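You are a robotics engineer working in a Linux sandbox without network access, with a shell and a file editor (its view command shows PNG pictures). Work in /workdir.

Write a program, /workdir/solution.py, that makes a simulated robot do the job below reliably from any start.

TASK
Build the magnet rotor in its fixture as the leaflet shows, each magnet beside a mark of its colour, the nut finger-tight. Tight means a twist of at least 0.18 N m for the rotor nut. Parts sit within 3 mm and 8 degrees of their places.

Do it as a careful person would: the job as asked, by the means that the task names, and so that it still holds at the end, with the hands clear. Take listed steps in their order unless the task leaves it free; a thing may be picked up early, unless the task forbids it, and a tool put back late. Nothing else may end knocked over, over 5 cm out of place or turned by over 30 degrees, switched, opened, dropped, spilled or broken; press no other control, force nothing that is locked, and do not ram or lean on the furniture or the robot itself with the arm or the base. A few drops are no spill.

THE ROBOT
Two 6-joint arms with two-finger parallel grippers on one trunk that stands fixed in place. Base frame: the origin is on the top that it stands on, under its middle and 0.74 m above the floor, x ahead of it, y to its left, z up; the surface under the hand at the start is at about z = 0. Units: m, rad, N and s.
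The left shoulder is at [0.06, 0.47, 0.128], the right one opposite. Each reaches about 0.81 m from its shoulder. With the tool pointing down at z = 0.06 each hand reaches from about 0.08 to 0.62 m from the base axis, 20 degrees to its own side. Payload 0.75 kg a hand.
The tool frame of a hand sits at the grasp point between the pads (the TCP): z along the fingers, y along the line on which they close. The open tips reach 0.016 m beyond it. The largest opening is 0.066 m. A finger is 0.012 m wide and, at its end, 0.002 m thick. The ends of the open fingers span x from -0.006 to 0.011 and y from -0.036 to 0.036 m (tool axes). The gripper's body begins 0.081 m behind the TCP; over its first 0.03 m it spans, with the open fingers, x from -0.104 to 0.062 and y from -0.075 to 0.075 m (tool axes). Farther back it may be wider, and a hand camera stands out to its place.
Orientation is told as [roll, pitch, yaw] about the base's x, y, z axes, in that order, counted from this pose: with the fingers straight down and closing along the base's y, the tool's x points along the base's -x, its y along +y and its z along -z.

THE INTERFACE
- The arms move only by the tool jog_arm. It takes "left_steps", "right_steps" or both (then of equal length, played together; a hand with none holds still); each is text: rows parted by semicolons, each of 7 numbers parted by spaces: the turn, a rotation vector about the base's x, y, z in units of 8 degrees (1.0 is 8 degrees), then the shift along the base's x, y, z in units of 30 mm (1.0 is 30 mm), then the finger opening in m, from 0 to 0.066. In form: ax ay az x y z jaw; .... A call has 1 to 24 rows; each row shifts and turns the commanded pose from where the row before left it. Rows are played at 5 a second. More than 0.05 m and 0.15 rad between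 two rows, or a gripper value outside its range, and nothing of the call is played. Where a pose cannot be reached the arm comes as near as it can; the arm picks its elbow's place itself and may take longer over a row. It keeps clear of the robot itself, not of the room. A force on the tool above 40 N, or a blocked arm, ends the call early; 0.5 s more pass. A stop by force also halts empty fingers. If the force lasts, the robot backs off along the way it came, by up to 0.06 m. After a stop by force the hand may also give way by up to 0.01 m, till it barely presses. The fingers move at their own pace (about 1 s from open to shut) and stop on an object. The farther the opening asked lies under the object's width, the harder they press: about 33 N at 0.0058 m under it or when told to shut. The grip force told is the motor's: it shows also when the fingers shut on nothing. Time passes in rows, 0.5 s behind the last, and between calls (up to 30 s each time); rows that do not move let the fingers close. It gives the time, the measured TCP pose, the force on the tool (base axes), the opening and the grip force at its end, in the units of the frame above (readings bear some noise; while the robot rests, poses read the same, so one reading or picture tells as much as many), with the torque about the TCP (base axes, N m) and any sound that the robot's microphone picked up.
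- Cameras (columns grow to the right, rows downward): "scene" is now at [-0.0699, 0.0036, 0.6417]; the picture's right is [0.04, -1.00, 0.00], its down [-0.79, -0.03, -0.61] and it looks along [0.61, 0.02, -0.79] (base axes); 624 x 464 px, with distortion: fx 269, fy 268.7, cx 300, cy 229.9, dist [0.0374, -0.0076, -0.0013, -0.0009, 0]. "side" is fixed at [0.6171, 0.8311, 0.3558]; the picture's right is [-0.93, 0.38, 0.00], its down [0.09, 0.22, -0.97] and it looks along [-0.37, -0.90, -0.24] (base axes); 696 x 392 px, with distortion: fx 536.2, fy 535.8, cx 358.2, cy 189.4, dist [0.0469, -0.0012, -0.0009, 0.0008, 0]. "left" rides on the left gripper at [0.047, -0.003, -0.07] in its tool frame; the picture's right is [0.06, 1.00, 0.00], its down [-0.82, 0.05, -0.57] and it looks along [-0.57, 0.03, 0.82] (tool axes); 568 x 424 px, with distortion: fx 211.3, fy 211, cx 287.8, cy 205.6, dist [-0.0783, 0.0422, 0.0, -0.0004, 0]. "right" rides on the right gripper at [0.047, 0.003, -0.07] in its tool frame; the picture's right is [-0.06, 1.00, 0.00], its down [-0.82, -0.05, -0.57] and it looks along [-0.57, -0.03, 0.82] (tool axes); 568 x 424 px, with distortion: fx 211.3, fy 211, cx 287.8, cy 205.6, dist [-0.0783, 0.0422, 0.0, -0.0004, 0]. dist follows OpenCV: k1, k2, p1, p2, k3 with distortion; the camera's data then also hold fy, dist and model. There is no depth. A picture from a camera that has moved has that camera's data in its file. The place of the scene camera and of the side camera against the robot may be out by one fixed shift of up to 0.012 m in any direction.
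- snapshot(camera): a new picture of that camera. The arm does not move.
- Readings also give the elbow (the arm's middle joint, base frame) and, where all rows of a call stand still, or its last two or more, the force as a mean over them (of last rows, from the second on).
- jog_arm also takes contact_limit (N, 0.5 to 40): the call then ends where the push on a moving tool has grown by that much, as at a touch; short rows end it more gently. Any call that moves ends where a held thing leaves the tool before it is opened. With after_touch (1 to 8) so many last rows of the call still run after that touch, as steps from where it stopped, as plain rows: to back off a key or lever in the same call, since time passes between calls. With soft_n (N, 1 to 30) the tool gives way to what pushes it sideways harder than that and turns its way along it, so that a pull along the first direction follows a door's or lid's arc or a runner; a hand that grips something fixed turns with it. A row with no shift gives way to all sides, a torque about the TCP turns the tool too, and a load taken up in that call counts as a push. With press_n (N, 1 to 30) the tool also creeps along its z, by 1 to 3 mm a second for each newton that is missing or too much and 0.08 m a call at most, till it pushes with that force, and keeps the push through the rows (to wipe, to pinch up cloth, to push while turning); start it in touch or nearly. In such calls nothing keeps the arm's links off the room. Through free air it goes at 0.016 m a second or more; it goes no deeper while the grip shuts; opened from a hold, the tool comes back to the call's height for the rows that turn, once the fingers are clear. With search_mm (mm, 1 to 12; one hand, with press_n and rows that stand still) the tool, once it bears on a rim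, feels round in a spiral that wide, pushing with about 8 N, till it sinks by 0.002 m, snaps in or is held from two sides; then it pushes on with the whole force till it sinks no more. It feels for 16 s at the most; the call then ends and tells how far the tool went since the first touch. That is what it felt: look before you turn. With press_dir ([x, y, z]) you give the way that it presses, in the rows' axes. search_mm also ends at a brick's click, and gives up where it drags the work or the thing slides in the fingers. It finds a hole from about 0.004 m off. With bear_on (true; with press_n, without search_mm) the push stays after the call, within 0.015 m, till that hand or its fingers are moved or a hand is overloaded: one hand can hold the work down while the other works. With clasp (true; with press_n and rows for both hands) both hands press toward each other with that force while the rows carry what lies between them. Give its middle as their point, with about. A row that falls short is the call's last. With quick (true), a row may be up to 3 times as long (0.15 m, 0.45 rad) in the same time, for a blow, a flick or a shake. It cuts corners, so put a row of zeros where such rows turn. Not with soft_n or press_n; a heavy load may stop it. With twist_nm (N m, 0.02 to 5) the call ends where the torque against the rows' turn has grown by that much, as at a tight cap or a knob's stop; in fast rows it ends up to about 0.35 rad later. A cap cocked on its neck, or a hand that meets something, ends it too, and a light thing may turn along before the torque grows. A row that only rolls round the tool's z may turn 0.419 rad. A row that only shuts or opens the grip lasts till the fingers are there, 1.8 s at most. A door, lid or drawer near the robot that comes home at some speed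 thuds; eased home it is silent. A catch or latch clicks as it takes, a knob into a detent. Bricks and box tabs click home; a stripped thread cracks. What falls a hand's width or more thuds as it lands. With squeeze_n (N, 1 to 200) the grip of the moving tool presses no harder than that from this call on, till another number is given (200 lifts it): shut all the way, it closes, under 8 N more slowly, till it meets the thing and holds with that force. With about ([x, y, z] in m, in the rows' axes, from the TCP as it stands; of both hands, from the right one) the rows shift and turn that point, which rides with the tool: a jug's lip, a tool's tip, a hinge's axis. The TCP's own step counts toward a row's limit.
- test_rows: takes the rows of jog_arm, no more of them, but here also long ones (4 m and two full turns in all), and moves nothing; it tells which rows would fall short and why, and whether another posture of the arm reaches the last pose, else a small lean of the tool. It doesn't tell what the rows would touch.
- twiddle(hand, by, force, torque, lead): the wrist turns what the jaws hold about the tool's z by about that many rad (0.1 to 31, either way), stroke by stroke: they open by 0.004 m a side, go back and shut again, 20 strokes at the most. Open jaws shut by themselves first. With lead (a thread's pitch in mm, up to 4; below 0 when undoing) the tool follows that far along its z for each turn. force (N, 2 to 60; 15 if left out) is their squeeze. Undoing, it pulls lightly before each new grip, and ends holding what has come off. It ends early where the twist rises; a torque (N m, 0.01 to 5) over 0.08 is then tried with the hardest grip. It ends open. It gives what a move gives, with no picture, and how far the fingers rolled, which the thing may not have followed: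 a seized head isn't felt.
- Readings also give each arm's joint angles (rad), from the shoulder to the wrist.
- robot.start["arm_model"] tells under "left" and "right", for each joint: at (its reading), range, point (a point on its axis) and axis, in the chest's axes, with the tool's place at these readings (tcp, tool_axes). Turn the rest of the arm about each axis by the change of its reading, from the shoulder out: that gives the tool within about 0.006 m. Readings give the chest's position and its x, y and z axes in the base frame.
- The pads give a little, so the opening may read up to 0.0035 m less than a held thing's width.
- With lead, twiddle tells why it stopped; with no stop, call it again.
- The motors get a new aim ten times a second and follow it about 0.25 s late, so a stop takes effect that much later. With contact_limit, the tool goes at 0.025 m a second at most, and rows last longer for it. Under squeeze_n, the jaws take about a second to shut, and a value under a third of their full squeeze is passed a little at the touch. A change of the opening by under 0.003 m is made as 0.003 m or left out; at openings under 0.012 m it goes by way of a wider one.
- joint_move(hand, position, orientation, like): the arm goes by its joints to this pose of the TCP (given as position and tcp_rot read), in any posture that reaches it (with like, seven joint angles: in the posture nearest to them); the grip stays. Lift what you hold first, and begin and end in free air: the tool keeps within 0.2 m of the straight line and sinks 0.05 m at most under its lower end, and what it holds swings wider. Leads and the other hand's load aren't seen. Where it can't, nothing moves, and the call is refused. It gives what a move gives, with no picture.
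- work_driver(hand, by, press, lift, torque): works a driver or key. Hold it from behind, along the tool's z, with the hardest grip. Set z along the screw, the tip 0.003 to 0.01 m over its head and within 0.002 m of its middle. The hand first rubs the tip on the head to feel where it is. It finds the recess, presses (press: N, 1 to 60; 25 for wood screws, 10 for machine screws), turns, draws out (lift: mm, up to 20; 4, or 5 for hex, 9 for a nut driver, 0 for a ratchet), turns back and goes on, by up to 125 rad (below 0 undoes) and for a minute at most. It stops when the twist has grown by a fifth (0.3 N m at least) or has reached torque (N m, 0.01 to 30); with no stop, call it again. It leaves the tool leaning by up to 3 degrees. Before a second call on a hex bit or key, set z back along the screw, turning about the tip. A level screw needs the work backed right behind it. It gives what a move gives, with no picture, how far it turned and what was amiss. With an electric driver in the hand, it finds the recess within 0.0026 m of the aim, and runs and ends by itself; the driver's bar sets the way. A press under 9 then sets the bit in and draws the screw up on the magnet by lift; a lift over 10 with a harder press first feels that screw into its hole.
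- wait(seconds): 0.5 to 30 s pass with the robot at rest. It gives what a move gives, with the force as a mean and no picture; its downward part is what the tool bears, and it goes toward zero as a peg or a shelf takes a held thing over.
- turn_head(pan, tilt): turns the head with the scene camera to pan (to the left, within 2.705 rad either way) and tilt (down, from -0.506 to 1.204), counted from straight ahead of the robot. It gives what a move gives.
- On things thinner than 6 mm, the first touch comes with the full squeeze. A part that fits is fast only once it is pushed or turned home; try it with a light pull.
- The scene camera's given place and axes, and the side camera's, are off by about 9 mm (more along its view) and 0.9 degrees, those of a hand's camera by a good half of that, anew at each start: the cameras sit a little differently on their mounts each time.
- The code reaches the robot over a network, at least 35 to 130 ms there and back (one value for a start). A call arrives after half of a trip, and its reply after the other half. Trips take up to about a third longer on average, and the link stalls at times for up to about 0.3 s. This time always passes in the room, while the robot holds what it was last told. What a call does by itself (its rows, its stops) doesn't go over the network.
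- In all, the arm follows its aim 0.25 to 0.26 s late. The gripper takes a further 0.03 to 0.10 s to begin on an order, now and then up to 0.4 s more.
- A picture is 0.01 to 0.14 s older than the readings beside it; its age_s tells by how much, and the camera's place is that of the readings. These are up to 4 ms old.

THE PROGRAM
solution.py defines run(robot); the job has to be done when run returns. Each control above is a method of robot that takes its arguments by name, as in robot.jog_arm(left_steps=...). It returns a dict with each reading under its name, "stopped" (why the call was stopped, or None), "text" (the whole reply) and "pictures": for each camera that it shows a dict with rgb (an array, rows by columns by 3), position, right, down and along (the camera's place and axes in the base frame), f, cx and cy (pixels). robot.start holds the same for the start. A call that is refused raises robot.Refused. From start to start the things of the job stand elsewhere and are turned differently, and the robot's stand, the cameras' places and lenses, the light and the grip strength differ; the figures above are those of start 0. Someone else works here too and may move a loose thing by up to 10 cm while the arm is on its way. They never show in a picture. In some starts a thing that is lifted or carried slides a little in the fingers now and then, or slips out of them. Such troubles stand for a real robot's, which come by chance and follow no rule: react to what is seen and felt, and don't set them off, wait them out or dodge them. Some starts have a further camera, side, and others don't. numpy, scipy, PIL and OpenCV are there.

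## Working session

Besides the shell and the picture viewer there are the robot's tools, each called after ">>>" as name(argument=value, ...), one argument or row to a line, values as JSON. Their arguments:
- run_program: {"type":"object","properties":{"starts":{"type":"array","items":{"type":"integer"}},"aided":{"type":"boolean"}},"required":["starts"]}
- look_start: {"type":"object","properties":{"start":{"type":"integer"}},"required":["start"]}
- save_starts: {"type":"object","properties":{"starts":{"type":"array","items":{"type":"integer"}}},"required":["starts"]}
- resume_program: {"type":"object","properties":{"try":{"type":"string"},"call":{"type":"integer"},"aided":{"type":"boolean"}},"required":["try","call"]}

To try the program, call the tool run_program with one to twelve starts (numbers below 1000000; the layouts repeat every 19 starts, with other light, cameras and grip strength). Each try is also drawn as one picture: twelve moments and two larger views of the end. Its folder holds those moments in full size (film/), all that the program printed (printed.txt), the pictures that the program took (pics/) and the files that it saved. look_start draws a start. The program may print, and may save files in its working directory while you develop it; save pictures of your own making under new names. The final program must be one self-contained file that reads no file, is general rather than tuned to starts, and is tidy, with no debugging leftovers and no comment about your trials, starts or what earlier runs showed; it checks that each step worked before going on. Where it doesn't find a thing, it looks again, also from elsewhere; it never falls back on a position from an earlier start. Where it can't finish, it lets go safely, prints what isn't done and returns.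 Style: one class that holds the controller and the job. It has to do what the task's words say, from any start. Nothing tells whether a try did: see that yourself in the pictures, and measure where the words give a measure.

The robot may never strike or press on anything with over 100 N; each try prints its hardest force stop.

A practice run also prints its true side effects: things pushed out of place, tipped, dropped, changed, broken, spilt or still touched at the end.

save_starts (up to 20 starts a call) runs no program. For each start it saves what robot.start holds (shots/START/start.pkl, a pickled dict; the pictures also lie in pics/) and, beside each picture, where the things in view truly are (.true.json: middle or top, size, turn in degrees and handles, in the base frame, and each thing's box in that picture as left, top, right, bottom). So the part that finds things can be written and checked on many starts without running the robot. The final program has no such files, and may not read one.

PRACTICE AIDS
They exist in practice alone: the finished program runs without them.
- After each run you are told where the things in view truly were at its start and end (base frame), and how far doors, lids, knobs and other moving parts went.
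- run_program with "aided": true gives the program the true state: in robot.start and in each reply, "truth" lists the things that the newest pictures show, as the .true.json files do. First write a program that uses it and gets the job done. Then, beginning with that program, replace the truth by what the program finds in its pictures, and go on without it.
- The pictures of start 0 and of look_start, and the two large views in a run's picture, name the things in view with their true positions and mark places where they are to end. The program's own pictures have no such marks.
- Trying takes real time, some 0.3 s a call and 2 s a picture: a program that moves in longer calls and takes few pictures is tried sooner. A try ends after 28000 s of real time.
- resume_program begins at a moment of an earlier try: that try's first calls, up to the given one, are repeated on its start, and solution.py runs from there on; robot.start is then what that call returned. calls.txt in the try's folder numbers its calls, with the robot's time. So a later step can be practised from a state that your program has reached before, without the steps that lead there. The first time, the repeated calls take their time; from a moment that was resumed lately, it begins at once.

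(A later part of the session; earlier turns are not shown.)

```bash
cd /workdir && cat src/d_arm.py; cat devhook.py d6.py d15.py d16.py dx.py
```

```text
# ---------------------------------------------------------------- arm kinematics

REAL_JOINTS = [0, 1, 3, 4, 5, 6]
LAST_JOINT = np.eye(6)[5]
LEAST_ELBOW, LEAST_AIM = 0.52, 0.42  # the arm is straight at an elbow angle of 0.19
FRICTION = np.array([0.002, 0.012, 0.006, 0.003, 0.004, 0.002])
PLAY = np.array([0.2, 0.3, 0.3, 1.5, 1.5, 1.0]) * DEG
OPEN, HOVER, CARRY = 0.066, 0.165, 0.08
LEVEL, ON_AXIS, IN_PLACE = [2, 3, 4], [0, 1, 2, 3, 4], [0, 1, 2, 3, 4, 5]  # which of x, y, z and the turns are known


def to_chain(model, chest):
    """An arm's joints. The arms are mirror images: sense times the last joint's angle grows clockwise from above."""
    axes = np.array(model["axis"])[REAL_JOINTS]
    return SimpleNamespace(axes=axes / norm(axes)[:, None], sense=np.sign(axes[0, 2]),
                           points=np.array(model["point"])[REAL_JOINTS] + chest,
                           zero=np.array(model["at"])[REAL_JOINTS], limits=np.array(model["range"])[REAL_JOINTS],
                           tool=pose(np.add(model["tcp"], chest),
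                                     Rotation.from_matrix(np.transpose(model["tool_axes"])).as_matrix()))


def forward(chain, joints):
    """The tool's pose, and how it shifts and turns with each joint."""
    frame, axes, points = np.eye(4), [], []
    for axis, point, angle in zip(chain.axes, chain.points, joints - chain.zero):
        axes.append(frame[:3, :3] @ axis)
        points.append(apply(frame, point))
        frame = frame @ pose(point) @ turn(angle * axis) @ pose(-point)
    frame = frame @ chain.tool
    return frame, np.c_[np.cross(axes, frame[:3, 3] - points), axes].T


def solve(chain, goal, seed=None):
    """Joint angles for a pose of the tool, or None where there are none."""
    if seed is None:
        waist = heading(goal[:3, 3] - chain.points[1])
        seed = [chain.sense * waist, 0.4, 1.3, 0.0, 1.2, chain.sense * wrap(waist - heading(goal[:3, 1]) + np.pi / 2)]
    joints = np.array(seed, float)
    for _ in range(30):
        frame, slopes = forward(chain, joints)
        miss = gap(frame, goal)
        if np.abs(miss).max() < 2e-6:
            return joints
        step = np.linalg.solve(slopes.T @ slopes + 1e-7 * np.eye(6), slopes.T @ miss)
        joints += step * min(1.0, 0.4 / np.abs(step).max())
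    return None


def within_reach(chain, joints):
    return (joints is not None and joints[2] > LEAST_ELBOW
            and (joints > chain.limits[:, 0] + 0.1).all() and (joints < chain.limits[:, 1] - 0.1).all())


class Trouble(Exception):
    """A step did not work out."""


# ---------------------------------------------------------------- controller and job

class RotorBuilder:
    """Drives the two arms by sight and builds the rotor with them."""

    def __init__(self, robot):
        self.robot = robot
        self.arms = [self.new_arm(side) for side in ("right", "left")]
        self.note(robot.start)
        for arm in self.arms:
            arm.aim = arm.joints.copy()
            arm.lens = inverse(arm.read) @ to_view(robot.start["pictures"][arm.side]).pose
        self.places, self.yaws, self.wrong, self.leaflet, self.view = {}, {}, [], None, None
        self.pockets = {colour: tray_pockets(colour) for colour in COLOURS}
        self.mounted, self.slots, self.post = [], [], None
        self.mishaps, self.misled, self.tight = 0, False, False

    def new_arm(self, side):
        """A joint rests where its aim, less its sag and the lead that friction takes up, puts it.

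        errors: offsets of the six joints, the camera's mounting error, and the fixture's x, y and yaw."""
        start = self.robot.start
        doubt = np.r_[np.array([1, 1.5, 1.5, 2, 2, 2]) * DEG, [0.0004] * 3, [0.5 * DEG] * 3, 0.02, 0.02, 2 * DEG]
        return SimpleNamespace(side=side, chain=to_chain(start["arm_model"][side], start["chest position"]),
                               jaw=OPEN, load=None, knows_fixture=False, adrift=False, barred=[], sag=np.zeros(6),
                               lead=np.zeros(6), mount=np.eye(4), errors=np.zeros(15), doubt=np.diag(doubt ** 2))

    # ------------------------------------------------------------ moving

    def note(self, reply):
        for arm in self.arms:
            axes = Rotation.from_euler("xyz", reply[arm.side + "_tcp_rot"]).as_matrix() @ DOWN
            arm.joints = np.array(reply[arm.side + "_joint angles"])[REAL_JOINTS]
            arm.width, arm.force = reply[arm.side + "_width"], np.array(reply[arm.side + "_wrist_force"])
            arm.twist = reply[arm.side + "_moment"][2]
            self.note_pose(arm, pose(reply[arm.side + "_position"], axes))
        return reply

    def note_pose(self, arm, read):
        joints = solve(arm.chain, read, arm.joints)
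        arm.read, arm.joints = read, arm.joints if joints is None else joints

    def tool(self, arm):
        """Where the tool truly is, as far as its camera has shown."""
        return forward(arm.chain, arm.joints + arm.errors[:6])[0]

    def play(self, arm, aims, **options):
        """Takes the commanded pose through a list of joint aims."""
        rows, last = [], forward(arm.chain, arm.aim)[0]
        aims = np.array(aims)
        aims[:, 2] = np.maximum(aims[:, 2], LEAST_AIM)
        for aim in aims:
            following = forward(arm.chain, aim)[0]
            step, last = gap(last, following), following
            count = int(max(norm(step[:3]) / 0.046, norm(step[3:]) / 0.145)) + 1
            units = np.r_[step[3:] / (8 * DEG), step[:3] / 0.03] / count
            rows += [" ".join(f"{value:.4f}" for value in (*units, arm.jaw))] * count
        arm.aim = aims[-1]
        for first in range(0, len(rows), 24):
            reply = self.note(self.robot.jog_arm(**{arm.side + "_steps": ";".join(rows[first:first + 24])}, **options))
            why = reply["stopped"]
            if not why and "out of reach" in reply["text"]:
                why = "it came too near the robot's body"
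                arm.barred.append(self.tool(arm))
            if why:
                arm.aim, arm.sag, arm.lead, arm.adrift = arm.joints.copy(), np.zeros(6), np.zeros(6), True
                if "left the tool" in why:
                    arm.load = None
                raise Trouble(f"the {arm.side} arm was stopped: {why}")

    def renew_aim(self, arm):
        """A stop shifts the commanded pose by an unknown amount. This sets it to the aim again."""
        aim, arm.adrift = forward(arm.chain, arm.aim)[0], False
        angles = Rotation.from_matrix(aim[:3, :3] @ DOWN).as_euler("xyz")
        self.note(self.robot.joint_move(hand=arm.side, position=aim[:3, 3].tolist(), orientation=angles.tolist(),
                                        like=np.insert(arm.aim, 2, 0.0).tolist()))

    def track(self, arm, joints, goal, pace):
        """True joint angles along a straight line to a goal."""
        last, origin, track = solve(arm.chain, goal), forward(arm.chain, joints)[0][:3, 3], [joints]
        if last is None:
            raise Trouble(f"the {arm.side} arm cannot reach {np.round(goal[:3, 3], 3)}")
        count = int(max(norm(goal[:3, 3] - origin) / pace, np.abs(last - joints).max() / 0.13)) + 1
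        for share in np.arange(1, count + 1) / count:
            seed = joints + share * (last - joints)
            frame = pose(origin + share * (goal[:3, 3] - origin), forward(arm.chain, seed)[0][:3, :3])
            solved = solve(arm.chain, frame, seed)
            track.append(seed if solved is None else solved)
        return np.array(track)

    def glide(self, arm, goal, pace=0.03, free=True):
        """Moves along a straight line, leading each joint by its friction. Free moves teach the sag.

        A stretched arm with a load bends slowly, since its friction then reads as a hard push."""
        track, aims = self.track(arm, arm.joints + arm.errors[:6], goal, pace) - arm.errors[:6], []
        for step, joints in zip(np.diff(track, axis=0), track[1:]):
            arm.lead = arm.lead + (np.sign(step) * FRICTION - arm.lead) * np.minimum(np.abs(step) / 0.003, 1)
            count = 1 + int(bool(arm.load) * (step[1] < 0) * max(step[2], 0) / max(0.015, 0.15 * (joints[2] - 0.7)))
            aims += [joints - step * rest / count + arm.sag + arm.lead for rest in reversed(range(count))]
        self.play(arm, aims + aims[-1:] * (1 + (pace > 0.01)))
        travel = norm((track[-1] - track[0])[:3])
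        arm.doubt[:6, :6] += np.eye(6) * (0.006 * norm(track[-1] - track[0])) ** 2
        if free:
            arm.sag = np.clip(arm.sag + (0.9 if travel > 0.1 else 0.6) * (track[-1] - arm.joints), -0.1, 0.1)

    def settle(self, arm, goal, held, within=0.002, pace=0.01):
        """Brings a thing at some pose in the hand to rest near a goal."""
        for _ in range(4):
            miss = gap(self.tool(arm) @ held, goal)
            if norm(miss[:3] * [1, 1, 0.6]) < within and norm(miss[3:]) < 8 * within:
                return
            self.glide(arm, goal @ inverse(held), pace)

    def nudge(self, arm, held, *moves):
        """Takes the aim through small shifts and turns of a thing at some pose in the hand."""
        aim = forward(arm.chain, arm.aim)[0]
        pivot = pose((aim @ held)[:3, 3])
        aims = [solve(arm.chain, pivot @ twist(move) @ inverse(pivot) @ aim, arm.aim) for move in moves]
        if any(joints is None for joints in aims):
            raise Trouble(f"the {arm.side} arm is at the end of its reach")
        self.play(arm, aims + aims[-1:])

    def sink(self, arm, seat, held, end=0.0, step=0.0018, gain=0.5, force=5.0, rolls=()):
        """Comes down over a seat in short steps, correcting the way after each, to the height end or until
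        it presses with some force. There it tries rolls to and fro. Returns how far the thing is from the seat."""
        miss, owed, rolls = gap(self.tool(arm) @ held, seat), 0.0, list(rolls)
        free = max(arm.force[2], 2.0)
        while -miss[2] > end + 0.0005:
            down = min(step if owed < step else 0.0018, 0.0008 - miss[2] - end)
            if owed < 0.002 or (owed < 0.014 and arm.force[2] < free + force):
                self.nudge(arm, held, np.r_[gain * miss[:2], -down, 0, 0, gain * miss[5] * (abs(miss[5]) > 0.008)])
            elif rolls and -miss[2] > end + 0.0045:
                down, roll = 0.0, rolls.pop(0)
                self.nudge(arm, held, *([0, 0, 0, 0, 0, roll * np.sin(phase)] for phase in np.arange(1, 17) * np.pi / 8))
            else:
                break
            before, miss = miss, gap(self.tool(arm) @ held, seat)
            sunk = miss[2] - before[2]
            owed = max(owed + down - sunk, 0.0) * (0.6 if sunk > 0.0008 else 1.0)
        return -miss[:3]

    def ease(self, arm):
        """Takes the downward push off, so that the hand stays where it is when the fingers open."""
        self.nudge(arm, np.eye(4), [0, 0, np.clip((arm.force[2] - 1) / 1100, 0.002, 0.014), 0, 0, 0])

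    def roll(self, arm, angle, **options):
        """Turns the hand clockwise by its last joint alone. Returns whether it got there without a stop."""
        shares = np.linspace(0, 1, int(abs(angle) / 0.14) + 2)[1:]
        try:
            self.play(arm, [arm.aim + share * angle * arm.chain.sense * LAST_JOINT for share in (*shares, 1.0)], **options)
        except Trouble:
            return False
        return True

    def grip(self, arm, opening, **options):
        arm.jaw = opening
        self.play(arm, [arm.aim] * 3, **options)

    # ------------------------------------------------------------ seeing

    def snap(self, arm):
        view = to_view(self.robot.snapshot(camera=arm.side)["pictures"][arm.side])
        self.note_pose(arm, view.pose @ inverse(arm.lens))
        return view

    def calibrate_camera(self, arm):
        """Finds how the hand's camera sits on its mount from where the open fingers show."""
        def model(eye):
            return finger_edges(arm.width)

        for least in (0.9, 0.87, 0.8, 0.65):
            view = self.snap(arm)
            sight = arm.read[:3, 3] - view.pose[:3, 3]
            guesses = [slide(view, model, pose(share * sight) @ arm.read, 50) for share in np.linspace(-0.3, 0.3, 11)]
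            seen, quality = max((fit(view, model, guess, [0.01] * 3 + [0.008] * 3, (5, 3, 2, 1.5)) for guess in guesses),
                                key=lambda result: result[1])
            if quality > least:
                arm.mount = inverse(seen) @ arm.read
                return
            self.roll(arm, -0.6 * arm.chain.sense * np.sign(arm.joints[5]))
        raise Trouble(f"the {arm.side} camera does not show the fingers clearly")

    def camera_pose(self, arm):
        return self.tool(arm) @ twist(arm.errors[6:12]) @ arm.mount @ arm.lens

    def look(self, arm):
        """A picture from the hand, with the camera's true place and the fingers marked as covering."""
        view = self.snap(arm)
        view.pose = self.camera_pose(arm)
        return hide(view, *(apply(self.tool(arm), finger) for finger in finger_solids(arm.width)))

    def learn_errors(self, arm, view, seen, level=0.0, doubts=(0.0005, 0.2 * DEG), known=LEVEL):
        """Corrects the arm's errors by a thing that stands upright at a given level, or is even a landmark.

        A great surprise is put down to play in the joints. Returns the thing's pose after the correction."""
        tool, slopes = forward(arm.chain, arm.joints + arm.errors[:6])
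        slopes = np.c_[slopes, np.kron(np.eye(2), tool[:3, :3]), -np.eye(6)[:, [0, 1, 5]]]
        slopes[:3, :12] += np.cross(slopes[3:, :12].T, seen[:3, 3] - tool[:3, 3]).T
        expected = upright(pose(seen[:3, 3] * [1, 1, 0], seen[:3, :3])) if known == LEVEL else self.fixture_pose(arm)
        miss, slopes = gap(seen, pose(level * Z) @ expected)[known], slopes[known]
        noise = np.diag(np.repeat(doubts, 3)[known] ** 2)
        if miss @ np.linalg.solve(slopes @ arm.doubt @ slopes.T + noise, miss) > 4 * len(known):
            arm.doubt += np.diag(np.r_[PLAY, np.zeros(6), [0.003 * (known != LEVEL)] * 2, 0.0] ** 2)
        gain = arm.doubt @ slopes.T @ np.linalg.inv(slopes @ arm.doubt @ slopes.T + noise)
        arm.errors += gain @ miss
        arm.doubt -= gain @ slopes @ arm.doubt
        before, view.pose = view.pose, self.camera_pose(arm)
        return view.pose @ inverse(before) @ seen

    def fixture_pose(self, arm):
        return pose([*arm.errors[12:14], 0.0]) @ turn(arm.errors[14] * Z)
import pickle,time
np.set_printoptions(suppress=True,linewidth=200)
def fmt(M): v=gap(np.eye(4),M); return f'{np.round(v[:3]*1e3,1)} {np.round(v[3:]/DEG,1)}'
LOG=open('log.txt','w')
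def P(*a): print(*a,file=LOG,flush=True)
VIEWS=[]
def keep(tag,view,*frames):
    VIEWS.append(tag)
    with open('views.pk2','ab') as f: pickle.dump((tag,{k:(np.round(v).astype(np.uint8) if k=='image' else v) for k,v in vars(view).items() if k!='light'},frames),f)
def dump(): pass
import traceback,zlib,base64
STATES=[]
def instrument(b):
    T0=time.time(); depth=[0]
    def wrap_(name,after):
        f=getattr(b,name)
        def g(*a,**k):
            r=f(*a,**k); t=after(r,*a,**k)
            if t: P(f'{b.last.get("time_s",0):.0f} {name} {t}')
            return r
        setattr(b,name,g)
    note=b.note; b.last={}; b.calls=0
    def n2(r):
        b.last=r; odd=[l for l in r.get('text','').split('\n') if l and not l.startswith(('time_s','left_','right_','chest','head')) and 'joints allow' not in l]
        if odd: P('   TEXT',r.get('time_s'),' | '.join(odd)[:400])
        return note(r)
    b.note=n2
    global fit,locate
    fit0=fit; loc0=locate
    def fit2(view,model,*a,**k):
        r=fit0(view,model,*a,**k); b.q=r[1]; b.fitted=(view,r[0]); return r
    def loc2(view,model,*a,**k):
        r=loc0(view,model,*a,**k); b.q=r[1]; b.fitted=(view,r[0]); return r
    fit=fit2; locate=loc2
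    nm=lambda m: m.__name__ if hasattr(m,'__name__') else m.func.__name__+''.join(str(len(v) if isinstance(v,list) else v) for v in m.keywords.values())
    def s_after(r,arm,model,guess,*a,**k):
        keep(nm(model),b.view,b.fitted[1] if r is None else r,arm.joints.copy(),b.tool(arm)); return f'#{len(VIEWS)-1} {arm.side[0]} {nm(model)} q{b.q:.2f} '+('NONE '+fmt(b.fitted[1]) if r is None else fmt(inverse(guess)@r))
    wrap_('sight',s_after)
    cl=b.check_load
    def cl2(arm,*a):
        h=arm.held; name=arm.load
        try: cl(arm,*a)
        finally: keep('held '+name,b.fitted[0],b.tool(arm)@arm.held,b.tool(arm)); P(f'{b.last["time_s"]:.0f} held #{len(VIEWS)-1} {name} q{fit0(b.fitted[0],PARTS[name].edges,b.tool(arm)@arm.held,[1e-4]*3+[1e-3]*3,(1.5,))[1]:.2f} w{arm.width*1e3:.1f}',fmt(inverse(h)@arm.held))
    b.check_load=cl2
    global find_fallen
    ff0=find_fallen
    def ff2(view,name,place):
        r=ff0(view,name,place); keep('fallen '+name,view,pose(place) if r is None else r,None,None); P(f'{b.last["time_s"]:.0f} find_fallen #{len(VIEWS)-1}',name,None if r is None else f'{np.round(r[:3,3]*1e3)} z{np.round(r[:3,2],2)} y{np.round(r[:3,1],2)}'); return r
    find_fallen=ff2
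    rs=b.rescue
    def rs2(arm,name,where,slot):
        global refind_fallen
        l1=refind_fallen
        def l2(view,name,guess):
            r=l1(view,name,guess); keep('fallen '+name,view,r[0],arm.joints.copy(),b.tool(arm)); P(f'{b.last["time_s"]:.0f} near #{len(VIEWS)-1} q{r[1]:.2f} {np.round(gap(guess,r[0])[:3]*1e3,1)} {np.round(gap(guess,r[0])[3:]/DEG,1)} z{np.round(r[0][:3,2],2)} floor {apply(r[0],np.vstack(PARTS[name].solids))[:,2].min()*1e3:.1f} lean {np.degrees(np.arccos(-b.tool(arm)[2,2])):.0f} j{np.round(arm.joints,2)}'); return r
        refind_fallen=l2
        try: return rs(arm,name,where,slot)
        finally: refind_fallen=l1
    b.rescue=rs2
    wrap_('grasp',lambda r,arm,name,*a:f'w{arm.width*1e3:.1f}' if arm.held[2,2]>-.8 else None)
    wrap_('calibrate_camera',lambda r,arm:f'{r} {fmt(arm.mount)}')
    wrap_('survey',lambda r,*a:' '.join(f'{k}{np.round(v[:2]*1e3).astype(int)}' for k,v in b.places.items()))
    wrap_('plan_pick',lambda r,name,*a,**k:f'{name} {r[0].side} direct={r[2]} lean {np.degrees(np.arccos(-r[1][2,2])):.0f}')
    wrap_('find_key',lambda r,*a:f'{np.degrees(heading(r[0][:3,0]))-90:.0f} {r[1]}')
    wrap_('travel',lambda r,arm,goal,*a,**k:(lambda m:f'miss {np.round(m*1e3,1)}' if norm(m)>.005 else None)(gap(goal,b.tool(arm))[:3]))
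    lo=b.sink; gl=b.nudge
    def lo2(arm,seat,held,*a,**k):
        def at(): m=gap(seat,b.tool(arm)@held); return f'({m[0]*1e3:.1f},{m[1]*1e3:.1f},{m[2]*1e3:.1f}|{arm.force[2]:.0f})'
        L=[at()]
        def gl2(arm,held,*mv):
            gl(arm,held,*mv); L.append('~'*(len(mv)>1)+at())
        b.nudge=gl2
        try: return lo(arm,seat,held,*a,**k)
        finally: b.nudge=gl; P(f'{b.last["time_s"]:.0f} sink {arm.load}',' '.join(L),f'F{norm(arm.force):.0f} e{arm.joints[2]:.2f}')
    b.sink=lo2
    le=b.learn_errors
    def le2(arm,*a,**k):
        e=arm.errors.copy(); r=le(arm,*a,**k)
        if np.abs(arm.errors-e)[:6].max()>.8*DEG: P('   jump',np.round((arm.errors-e)[:6]/DEG,1),'now',np.round(arm.errors[:6]/DEG,1),np.round(arm.errors[12:14]*1e3))
        return r
    b.learn_errors=le2
    wrap_('sight_fitted',lambda r,arm,name,slot:f'{name} h '+('NONE' if r[0] is None else f'{r[1]*1e3:.1f}'))
    wrap_('put_down',lambda r,arm,slot:str({k:np.round(v[:2]*1e3) for k,v in b.places.items() if k not in('fixture','tray','stand')}))
    wrap_('roll',lambda r,arm,angle,**k:f'{angle/DEG:.0f} {r} j{arm.joints[5]:.2f} w{arm.width*1e3:.1f} M{arm.twist} F{arm.force}' if angle>-.1 else None)
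    fp=b.advance
    class Proxy:
        def __init__(s,r): s.r=r
        def __getattr__(s,k):
            f=getattr(s.r,k)
            if not callable(f) or k=='Refused': return f
            def g(*a,**kw): b.calls+=1; return f(*a,**kw)
            return g
    b.robot=Proxy(b.robot)
    def fp2(*a):
        st={k:v for k,v in vars(b).items() if not callable(v) and k not in('robot','view','fitted','last','leaflet')}
        STATES.append((b.calls,a,zlib.compress(pickle.dumps((st,b.leaflet.astype(np.float16)))))); pickle.dump(STATES,open('states.pkl','wb'))
        P('=====' if not b.post or b.mishaps else '-----',*a,f'[{len(STATES)-1}]')
        try: return fp(*a)
        except Trouble as t: P('!!!!!',t,[f'{f.name}' for f in traceback.extract_tb(t.__traceback__)]); raise
    b.advance=fp2
def start_dev(robot):
    if 'STATE' in globals():
        b=RotorBuilder.__new__(RotorBuilder); b.robot=robot; st,leaf=pickle.loads(zlib.decompress(base64.b64decode(STATE)))
        st.setdefault('mishaps',int(st.get('mishap',0))); vars(b).update(st); b.leaflet=leaf.astype(np.float32); [vars(a).setdefault('barred',[]) for a in b.arms]; n=b.calls; instrument(b); b.calls=n; b.last={'time_s':0}
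        return b
    b=RotorBuilder(robot); instrument(b); return b
def run(robot):
    b=start_dev(robot)
    if 'inject' in globals(): inject(b)
    if 'STATE' in globals():
        global STEPS
        n=len(b.mounted); full=STEPS; b.get_ready=lambda:True; adv=b.advance
        b.advance=lambda name,slot: True if full.index((name,slot))<n else adv(name,slot)
    try: b.build()
    except Exception: P(traceback.format_exc()[-900:]); print('FAILED',traceback.format_exc()[-200:])
    finally: dump()
def truth(b,tag,name):
    T=b.robot.snapshot(camera='scene')['truth']; T=T['things'] if isinstance(T,dict) else T
    P('   TRUTH',tag,[(np.round(np.array(t['centre'])*1e3).astype(int).tolist(),t['yaw'],t['tilt']) for t in T if name in t['name'] and (t['centre'][2]<.07)])
def inject(b):
    lg=b.let_go
    def lg2(arm):
        name=arm.load; odd=name and arm.held[2,2]>-.8
        if odd: truth(b,'held; believed z '+str(np.round((b.tool(arm)@arm.held)[:3,2],3)),name)
        lg(arm)
        if odd: truth(b,'released',name)
    b.let_go=lg2
    adv=b.advance
    def adv2(name,slot):
        if len(b.mounted)>=globals().get('UPTO',99): return True
        return adv(name,slot)
    b.advance=adv2
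inject0=inject
def inject(b):
    inject0(b)
    rng=np.random.default_rng(int(abs(b.arms[0].read[0,3])*1e5)+SEED); todo=list(DROPS); tr=b.travel
    def tr2(arm,goal,*a):
        if arm.load in todo and arm.held[2,2]<-.8:
            name=arm.load; todo.remove(name); t=b.tool(arm)
            b.rise(arm,t[2,3]+max(goal[2,3]-t[2,3],0)*rng.uniform(.4,1)); t=b.tool(arm); f=rng.uniform(0,.5)*(t[2,3]>goal[2,3]-.03)
            v=rng.normal(size=3)*[1,1,0]; v*=rng.uniform(*TILT)*DEG/norm(v)
            try: b.glide(arm,pose(t[:3,3]+f*(goal-t)[:3,3]*[1,1,0])@turn(v)@pose(axes=t[:3,:3]))
            except Trouble: pass
            P('   DROP',name,np.round((b.tool(arm)@arm.held)[:3,3]*1e3)); b.grip(arm,OPEN); arm.load=None; b.robot.wait(seconds=1.5); b.park(arm); truth(b,'dropped',name)
            raise Trouble('test drop')
        return tr(arm,goal,*a)
    b.travel=tr2
SEED=1; TILT=(3,22); DROPS=['shaft','core','red','blue','ring','nut']
```

```bash
cd /workdir && cat src/a_geom.py src/b_vision.py src/c_search.py
```

```text
"""Builds the magnet rotor: shaft, core, red magnets, blue magnets, balance ring, nut."""
from functools import partial
from itertools import combinations, product
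from types import SimpleNamespace

import cv2
import numpy as np
from scipy.ndimage import maximum_filter1d
from scipy.spatial.transform import Rotation

MM, DEG = 1e-3, np.pi / 180
X, Y, Z = np.eye(3)
DOWN = np.diag([-1.0, 1.0, -1.0])


# ---------------------------------------------------------------- poses (4 x 4 matrices)

def pose(position=(0, 0, 0), axes=None):
    result = np.eye(4)
    result[:3, 3] = position
    if axes is not None:
        result[:3, :3] = axes
    return result


def turn(vector):
    return pose(axes=cv2.Rodrigues(np.asarray(vector, float))[0])


def twist(six):
    return pose(six[:3]) @ turn(six[3:])


def inverse(frame):
    return pose(-frame[:3, :3].T @ frame[:3, 3], frame[:3, :3].T)


def apply(frame, points):
    return np.asarray(points, float) @ frame[:3, :3].T + frame[:3, 3]


def gap(start, end):
    """Shift and rotation vector, in the outer axes, that take one pose to another."""
    return np.r_[end[:3, 3] - start[:3, 3], Rotation.from_matrix(end[:3, :3] @ start[:3, :3].T).as_rotvec()]


def norm(vector):
    return np.linalg.norm(vector, axis=-1)


def wrap(angle, period=2 * np.pi):
    return (angle + period / 2) % period - period / 2


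def heading(vector):
    return np.arctan2(vector[1], vector[0])


def bearing(angle):
    return np.array([np.cos(angle), np.sin(angle), 0.0])


def swing(start, end):
    """The least rotation that takes one direction to another."""
    axis = np.cross(start, end)
    return turn(axis / (norm(axis) + 1e-12) * np.arctan2(norm(axis), np.dot(start, end)))


def upright(frame):
    return pose(frame[:3, 3], swing(frame[:3, 2], Z)[:3, :3] @ frame[:3, :3])


def at_height(frame, height):
    return pose((height - frame[2, 3]) * Z) @ frame


def tool_pose(position, yaw, lean=0.0):
    """Fingers down with the camera behind; a lean tips the fingers forward, along the yaw."""
    return pose(position) @ turn(yaw * Z) @ turn(-lean * Y) @ pose(axes=DOWN)


# ---------------------------------------------------------------- pictures and edge fitting

GAMMA = 2.2
BENCH_HUE = np.array([-0.18, 0.0, -0.17])


def balanced(rgb):
    """A picture freed of its colour cast, by the green of the bench top. Glare stays white."""
    rgb = np.asarray(rgb, np.float32)
    logs = np.log(rgb[::4, ::4].reshape(-1, 3) + 10)
    hues = logs - logs[:, 1:2]
    bench = (logs.argmax(1) == 1) & (hues.sum(1) < -0.2) & (logs[:, 1] > 4.3)
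    cast = np.median(hues[bench], 0) - BENCH_HUE if bench.mean() > 0.03 else np.zeros(3)
    return np.clip(rgb * np.exp(-1.06 * np.clip(cast, -0.2, 0.2)), 255 - 2 * (255 - rgb), 255).astype(np.float32)


def to_view(picture):
    axes = Rotation.from_matrix(np.c_[picture["right"], picture["down"], picture["along"]]).as_matrix()
    image = balanced(picture["rgb"])
    return SimpleNamespace(image=image, light=image ** GAMMA, pose=pose(picture["position"], axes),
                           focus=np.array([picture["f"], picture.get("fy", picture["f"])]),
                           middle=np.array([picture["cx"], picture["cy"]]),
                           lens=np.array(picture.get("dist", np.zeros(5)), float), hidden=None)


def project(view, points):
    local = apply(inverse(view.pose), points)
    x, y = (np.clip(local[..., i] / np.maximum(local[..., 2], 1e-3), -2.2, 2.2) for i in (0, 1))
    r = x * x + y * y
    k1, k2, p1, p2, k3 = view.lens
    scale = 1 + r * (k1 + r * (k2 + r * k3))
    bent = [x * scale + 2 * p1 * x * y + p2 * (r + 2 * x * x), y * scale + p1 * (r + 2 * y * y) + 2 * p2 * x * y]
    return np.stack(bent, -1) * view.focus + view.middle


def sample(image, pixels):
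    grid = pixels.astype(np.float32).reshape(-1, pixels.shape[-2], 2)
    values = cv2.remap(image, grid[..., 0], grid[..., 1], cv2.INTER_LINEAR, borderMode=cv2.BORDER_REPLICATE)
    return values.reshape(pixels.shape[:-1] + image.shape[2:])


def in_sight(view, pixels):
    size = np.array(view.image.shape[1::-1])
    inside = ((pixels > 2) & (pixels < size - 3)).all(-1)
    if view.hidden is not None:
        column, row = np.moveaxis(np.clip(pixels, 0, size - 1).astype(int), -1, 0)
        inside &= view.hidden[row, column] == 0
    return inside


def hide(view, *solids):
    """The same view with the convex hulls of some point sets marked as covered."""
    hidden = np.zeros(view.image.shape[:2], np.uint8) if view.hidden is None else view.hidden.copy()
    for points in solids:
        hull = cv2.convexHull(np.round(project(view, points)).astype(np.int32))
        cv2.fillConvexPoly(hidden, hull, 1)
        cv2.polylines(hidden, [hull], True, 1, 4)
    return SimpleNamespace(**{**vars(view), "hidden": hidden})


def outline_pixels(view, frame, edges):
    """Where edge points fall in the picture, with the outward normal and the tangent there."""
    pixels = project(view, apply(frame, edges[:, :3]))
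    along = project(view, apply(frame, edges[:, :3] + 1e-4 * edges[:, 3:6])) - pixels
    along /= norm(along)[:, None] + 1e-12
    return pixels, np.c_[-along[:, 1], along[:, 0]], along


def trace(view, frame, edges, reach):
    """The picture's edge next to each model point, within reach pixels, of the colour step it asks for."""
    pixels, out, along = outline_pixels(view, frame, edges)
    steps = np.arange(-reach - 2, reach + 2.1, 0.5)
    strip = (pixels[:, None, None] + steps[:, None, None] * out[:, None, None]
             + np.array([-1.5, -0.5, 0.5, 1.5])[:, None] * along[:, None, None])
    profile = sample(view.light, strip).mean(2)
    level = (profile.mean((1, 2), keepdims=True) + 20 ** GAMMA) ** (1 - 1 / GAMMA)
    change = (profile[:, 5:-1] - profile[:, 1:-5]) / (GAMMA * level)
    slope = np.where(edges[:, 6:].any(1)[:, None], (change * edges[:, None, 6:]).sum(-1), 0.4 * norm(change))
    steps, middle = steps[4:-4], slope[:, 1:-1]
    peaks = (middle >= slope[:, 2:]) & (middle > slope[:, :-2]) & (middle > 3)
    merit = peaks * np.sqrt(np.abs(middle)) * np.exp(-0.5 * (steps / reach) ** 2)
    best, rows = merit.argmax(1), np.arange(len(edges))
    before, at, after = (slope[rows, best + i] for i in range(3))
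    offset = steps[best] + 0.25 * (before - after) / np.minimum(before - 2 * at + after, -1e-6) * (merit.max(1) > 0)
    visible = in_sight(view, pixels)
    return pixels + offset[:, None] * out, out, visible & (merit.max(1) > 0), visible


def fit(view, model, guess, doubt, reaches=(4, 3, 2, 1.5)):
    """Pose of a model from its edges. doubt: how far the guess may be out along and about its own axes.

    Returns the pose and the share of the visible edge points that agree with it."""
    six, doubt = np.zeros(6), np.asarray(doubt, float)
    for reach in reaches:
        edges = model(apply(inverse(guess @ twist(six)), view.pose[:3, 3]))
        found, out, good, visible = trace(view, guess @ twist(six), edges, reach)
        if good.sum() < 8:
            return guess, 0.0

        def misses(values):
            return ((project(view, apply(guess @ twist(values), edges[good, :3])) - found[good]) * out[good]).sum(1)

        slopes = np.array([(misses(six + 1e-5 * unit) - misses(six)) / 1e-5 for unit in np.eye(6)]).T
        for _ in range(5):
            miss = misses(six)
            weight = 1 / (1 + (miss / (reach / 4)) ** 2) / max(0.8, reach / 2) ** 2
            six -= np.linalg.solve(slopes.T @ (slopes * weight[:, None]) + np.diag(doubt ** -2),
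                                   slopes.T @ (weight * miss) + six / doubt ** 2)
    agree = np.sum(np.abs(misses(six)) < 0.8)
    return guess @ twist(six), agree / max(visible.sum(), 0.3 * len(edges))


def support(view, frame, model):
    """How much of a model's colour steps the picture shows at this very pose."""
    edges = model(apply(inverse(frame), view.pose[:3, 3]))
    if not len(edges):
        return 0.0
    pixels, out, _ = outline_pixels(view, frame, edges)
    left, right = sample(view.image, np.stack([pixels - 1.2 * out, pixels + 1.2 * out]))
    return np.clip(((right - left) * edges[:, 6:]).sum(1), -8, 12) @ in_sight(view, pixels)


def best_turn(sightings, model, period=2 * np.pi):
    """The turn about a thing's own axis that its pictures support best, and the lead over any other."""
    angles = np.arange(0, period, 2 * DEG)
    scores = np.array([sum(support(view, frame @ turn(angle * Z), model) for view, frame in sightings)
                       for angle in angles])
    scores = (2 * scores + np.roll(scores, 1) + np.roll(scores, -1)) / 4
    best = angles[scores.argmax()]
    return best, scores.max() - scores[np.abs(wrap(angles - best, period)) > 20 * DEG].max()


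def slide(view, model, guess, span):
    """Shifts a guess across the line of sight, by up to span pixels, to where its edges fit best."""
    edges = model(apply(inverse(guess), view.pose[:3, 3]))
    pixels, out, _ = outline_pixels(view, guess, edges)
    smooth = cv2.GaussianBlur(view.image, (0, 0), 1.3)
    slopes = np.stack([cv2.Sobel(smooth, -1, *order) / 8 for order in ((1, 0), (0, 1))], -1)
    if view.hidden is not None:
        slopes[view.hidden > 0] = 0
    slopes = np.pad(slopes, ((2 * span, 2 * span), (2 * span, 2 * span), (0, 0), (0, 0)))
    votes = np.zeros((2 * span + 1, 2 * span + 1))
    for (column, row), normal, colour in zip(np.round(pixels).astype(int) + span, out, edges[:, 6:]):
        patch = slopes[max(row, 0):row + 2 * span + 1, max(column, 0):column + 2 * span + 1]
        if min(row, column) >= 0 and patch.shape[:2] == votes.shape:
            across = patch @ normal
            step = across @ colour if colour.any() else 0.3 * norm(across)
            votes += np.clip(step, -2, 5) - np.minimum(0.15 * norm(patch @ [normal[1], -normal[0]]), 2.5)
    row, column = np.unravel_index(votes.argmax(), votes.shape)
    centre = apply(guess, edges[:, :3].mean(0))
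    sight = centre - view.pose[:3, 3]
    across = np.linalg.svd(sight[None])[2][1:]
    per_metre = (project(view, centre + 1e-4 * across) - project(view, centre)) / 1e-4
    return pose(np.linalg.solve(per_metre.T, [column - span, row - span]) @ across) @ guess


def locate(view, model, guess, span):
    """The pose of a model that shows within span pixels of a guess, and the quality of that fit.

    The guess may be out by a shift across the view or along the table, by a turn of the camera, or by a tilt."""
    def starts():
        eye, slid = view.pose[:3, 3], slide(view, model, guess, span)
        ray = slid[:3, 3] - eye
        yield from (slid, guess, pose(eye) @ swing(guess[:3, 3] - eye, ray) @ pose(-eye) @ guess)
        yield slide(view, model, pose(ray * (guess[2, 3] - slid[2, 3]) / ray[2]) @ slid, 15)
        if best[1] < 0.7:
            yield from (slide(view, model, guess @ turn(3 * DEG * axis), span) for axis in (X, Y, -X, -Y))

    best = guess, 0.0
    for start in starts():
        rough, _ = fit(view, model, start, [0.015] * 3 + [0.05] * 3, (8, 5, 3))
        seen, quality = fit(view, model, rough, [0.01] * 3 + [0.03] * 3)
        if quality > best[1] + 0.03:
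            best = seen, quality
        if best[1] > 0.85:
            break
    return best


# Edge models are rows of point, tangent and the colour step from the tangent's left to its right.
ANY = (0.0, 0.0, 0.0)
TO_TABLE = (-1.0, 1.0, 0.0)
TO_BRIGHT = (0.2, 0.2, 0.2)
TO_DARK = (-0.2, -0.2, -0.2)
FROM_BRASS = (-0.9, 0.5, 0.3)
FROM_YELLOW = (-0.25, -0.25, 0.5)
FROM_COLOUR = {"red": (-0.5, 0.25, 0.25), "blue": (0.4, 0.1, -0.5)}


def line(start, end, count, step, trim=0.12):
    start, end = np.array(start, float), np.array(end, float)
    share = np.linspace(trim, 1 - trim, count)[:, None]
    return np.c_[start + share * (end - start), np.tile(np.r_[(end - start) / norm(end - start), step], (count, 1))]


def arc(radius, height, count, step, first=0.0, last=2 * np.pi):
    angle = first + (last - first) * (np.arange(count) + 0.5) / count
    cos, sin = np.cos(angle), np.sin(angle)
    return np.c_[radius * cos, radius * sin, np.full(count, height), -sin, cos, 0 * cos, np.tile(step, (count, 1))]


def oblong(x0, x1, half, height, counts, step, trim=0.15):
    corners = [(x0, -half, height), (x1, -half, height), (x1, half, height), (x0, half, height)]
    return np.vstack([line(corners[i], corners[(i + 1) % 4], counts[i % 2], step, trim) for i in range(4)])


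def flanks(eye, radius, low, high, count, step):
    """The two lines along which an upright cylinder is seen to end."""
    spread = np.arccos(min(radius / max(norm(eye[:2]), 1e-6), 1.0))
    right, left = (radius * bearing(heading(eye) + side * spread) for side in (1, -1))
    return np.vstack([line(right + low * Z, right + high * Z, count, step),
                      line(left + high * Z, left + low * Z, count, step)])


def moved(frame, edges):
    return np.c_[apply(frame, edges[:, :3]), edges[:, 3:6] @ frame[:3, :3].T, edges[:, 6:]]




# ---------------------------------------------------------------- coarse search over the whole table

CELL = 0.002
CELLS = np.stack(np.meshgrid(np.arange(-0.2, 0.76, CELL), np.arange(-0.56, 0.56, CELL), [0.0], indexing="ij"), -1)[:, :, 0]


def plan(view, height):
    """The picture laid out on a level plane, as maps from 0 to 1 of what each cell looks like."""
    pixels = project(view, CELLS + height * Z)
    seen = in_sight(view, pixels) & (apply(inverse(view.pose), CELLS + height * Z)[..., 2] > 0.05)
    red, green, blue = np.moveaxis(np.log(sample(view.image, pixels) + 12), -1, 0)
    table = seen & (green - red > 0.12) & (green > blue - 0.05)
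    if table.sum() < 500:
        table = seen | ~seen
    warm, light = red - green - np.median((red - green)[table]), green - np.median(green[table])
    yellow = (red + green) / 2 - blue - np.median(((red + green) / 2 - blue)[table])
    maps = dict(thing=(warm - 0.05) / 0.13, light=light / 2 + 0.5, yellow=(yellow - 0.05) / 0.25,
                glare=(red - 5.35) / 0.15, red=(red - green - 0.25) / 0.25, blue=(blue - green - 0.15) / 0.2)
    return SimpleNamespace(**{name: (np.clip(cells, 0, 1) * seen).astype(np.float32) for name, cells in maps.items()})


def band(cells, inner, outer):
    """For each cell, the mean of a map between two distances from it."""
    steps = np.arange(-int(outer / CELL), int(outer / CELL) + 1) * CELL
    distance = np.hypot(steps[:, None], steps)
    kernel = ((distance >= inner) & (distance <= outer)).astype(np.float32)
    return cv2.filter2D(cells, -1, kernel / kernel.sum())


def patch(cells, half_x, half_y, x=0.0, y=0.0):
    """For each cell, the mean of a map over an oblong at some offset from it."""
    means = cv2.blur(cells, (2 * round(half_y / CELL) + 1, 2 * round(half_x / CELL) + 1))
    return np.roll(means, (-round(x / CELL), -round(y / CELL)), (0, 1))


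def likeness(view, name):
    """For each cell, how much the picture looks as if the named thing stood there."""
    if name == "fixture":
        top = plan(view, PLATE_TOP)
        ends = np.minimum(*(patch(top.thing * (1 - top.light), 0.025, 0.008, 0, side * 0.048) for side in (1, -1)))
        label = patch(top.yellow * top.thing, 0.003, 0.024, -0.038) - patch(top.yellow, 0.003, 0.024, -0.026)
        return np.minimum(2 * ends, 1) * (label + 0.3) * (1.1 - band(top.thing, 0.08, 0.09))
    if name == "tray":
        top = plan(view, 0.036)
        return np.minimum(patch(top.red, 0.01, 0.05, -0.026), patch(top.blue, 0.01, 0.05, 0.026)) * 4
    if name in COLOURS:
        return band(getattr(plan(view, 0.025), name), 0, 0.006)
    if name == "anything":
        top = plan(view, 0.025)
        return (band(top.thing, 0, 0.012) + band(top.thing, 0, 0.024)) / 2 - band(top.thing, 0.06, 0.07)
    if name == "stand":
        foot, top = plan(view, 0.005), plan(view, STAND_TOP)
        hole = band(top.light, 0.011, 0.016) - band(top.light, 0, 0.005)
        return (patch(foot.thing * np.minimum(2.2 * foot.light, 1), 0.028, 0.028) - band(foot.thing, 0.05, 0.06)
                - band(foot.yellow, 0, 0.028) + 2 * np.minimum(hole, 0.3))
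    if name == "nut":
        top = plan(view, NUT_HEIGHT)
        hole = band(top.light, 0.008, 0.011) - band(top.light, 0, 0.004)
        return (band(top.thing, 0.007, 0.012) - 1.5 * band(top.thing, 0.017, 0.023) - band(top.yellow, 0, 0.012)
                + 2 * np.minimum(hole, 0.3) - 0.2)
    top = plan(view, {"shaft": COLLAR_TOP, "core": CORE_HEIGHT, "ring": RING_HEIGHT}[name])
    body, brass = np.maximum(top.thing, top.blue), top.thing * np.maximum(top.yellow, top.glare)
    disc = band(body, 0.012, 0.027) - band(body, 0.032, 0.038)
    if name == "core":
        slots = band(top.light, 0.025, 0.028) + band(top.light, 0.011, 0.016) - 2 * band(top.light, 0.019, 0.023)
        hole = band(top.light, 0.011, 0.016) - band(top.light, 0, 0.005)
        return disc - band(brass, 0.018, 0.024) + np.minimum(2 * slots, 0.2) + np.minimum(2 * hole, 0.2) - 0.2
    disc = (disc + band(brass, 0.013, 0.026) - band(brass, 0.031, 0.036)) / 2
    if name == "ring":
        return disc * (0.7 + 0.3 * np.minimum(6 * (band(top.light, 0.012, 0.018) - band(top.light, 0, 0.005)), 1))
    thread = plan(view, 0.105)
    return disc * (0.7 + 0.3 * band(thread.thing * (1 - np.maximum(thread.yellow, thread.glare)), 0, 0.005))


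def leaflet_distance(view):
    """For each cell, how far it lies outside the stretch of table that the standing leaflet covers."""
    top = plan(view, 0.0)
    paper = (cv2.blur(top.thing * (top.light > 0.42) * (CELLS[..., 0] > 0.2), (5, 5)) > 0.5).astype(np.uint8)
    paper = cv2.morphologyEx(paper, cv2.MORPH_OPEN, np.ones((7, 7), np.uint8))
    outlines = cv2.findContours(paper, cv2.RETR_EXTERNAL, cv2.CHAIN_APPROX_SIMPLE)[0]
    large = [outline for outline in outlines if cv2.contourArea(outline) * CELL ** 2 > 0.012]
    paper = cv2.drawContours(np.zeros_like(paper), large, -1, 1, cv2.FILLED)
    paper = cv2.morphologyEx(paper, cv2.MORPH_OPEN, cv2.getStructuringElement(cv2.MORPH_ELLIPSE, (35, 35)))
    outside, inside = (np.minimum(cv2.distanceTransform(cells, cv2.DIST_L2, 5), 500) for cells in (1 - paper, paper))
    return (outside - inside) * CELL - 0.008


def cell_of(points):
    index = np.clip(np.round((points - CELLS[0, 0])[..., :2] / CELL), 0, np.array(CELLS.shape[:2]) - 1)
    return tuple(np.moveaxis(index.astype(int), -1, 0))


def peaks(scores, count, least):
    """The best places on a map of scores, each with its score."""
    scores, places = scores.copy(), []
    while len(places) < count and scores.max() > least:
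        places.append((CELLS[np.unravel_index(scores.argmax(), scores.shape)], scores.max()))
        scores[norm(CELLS - places[-1][0]) < 0.03] = 0
    return places
```

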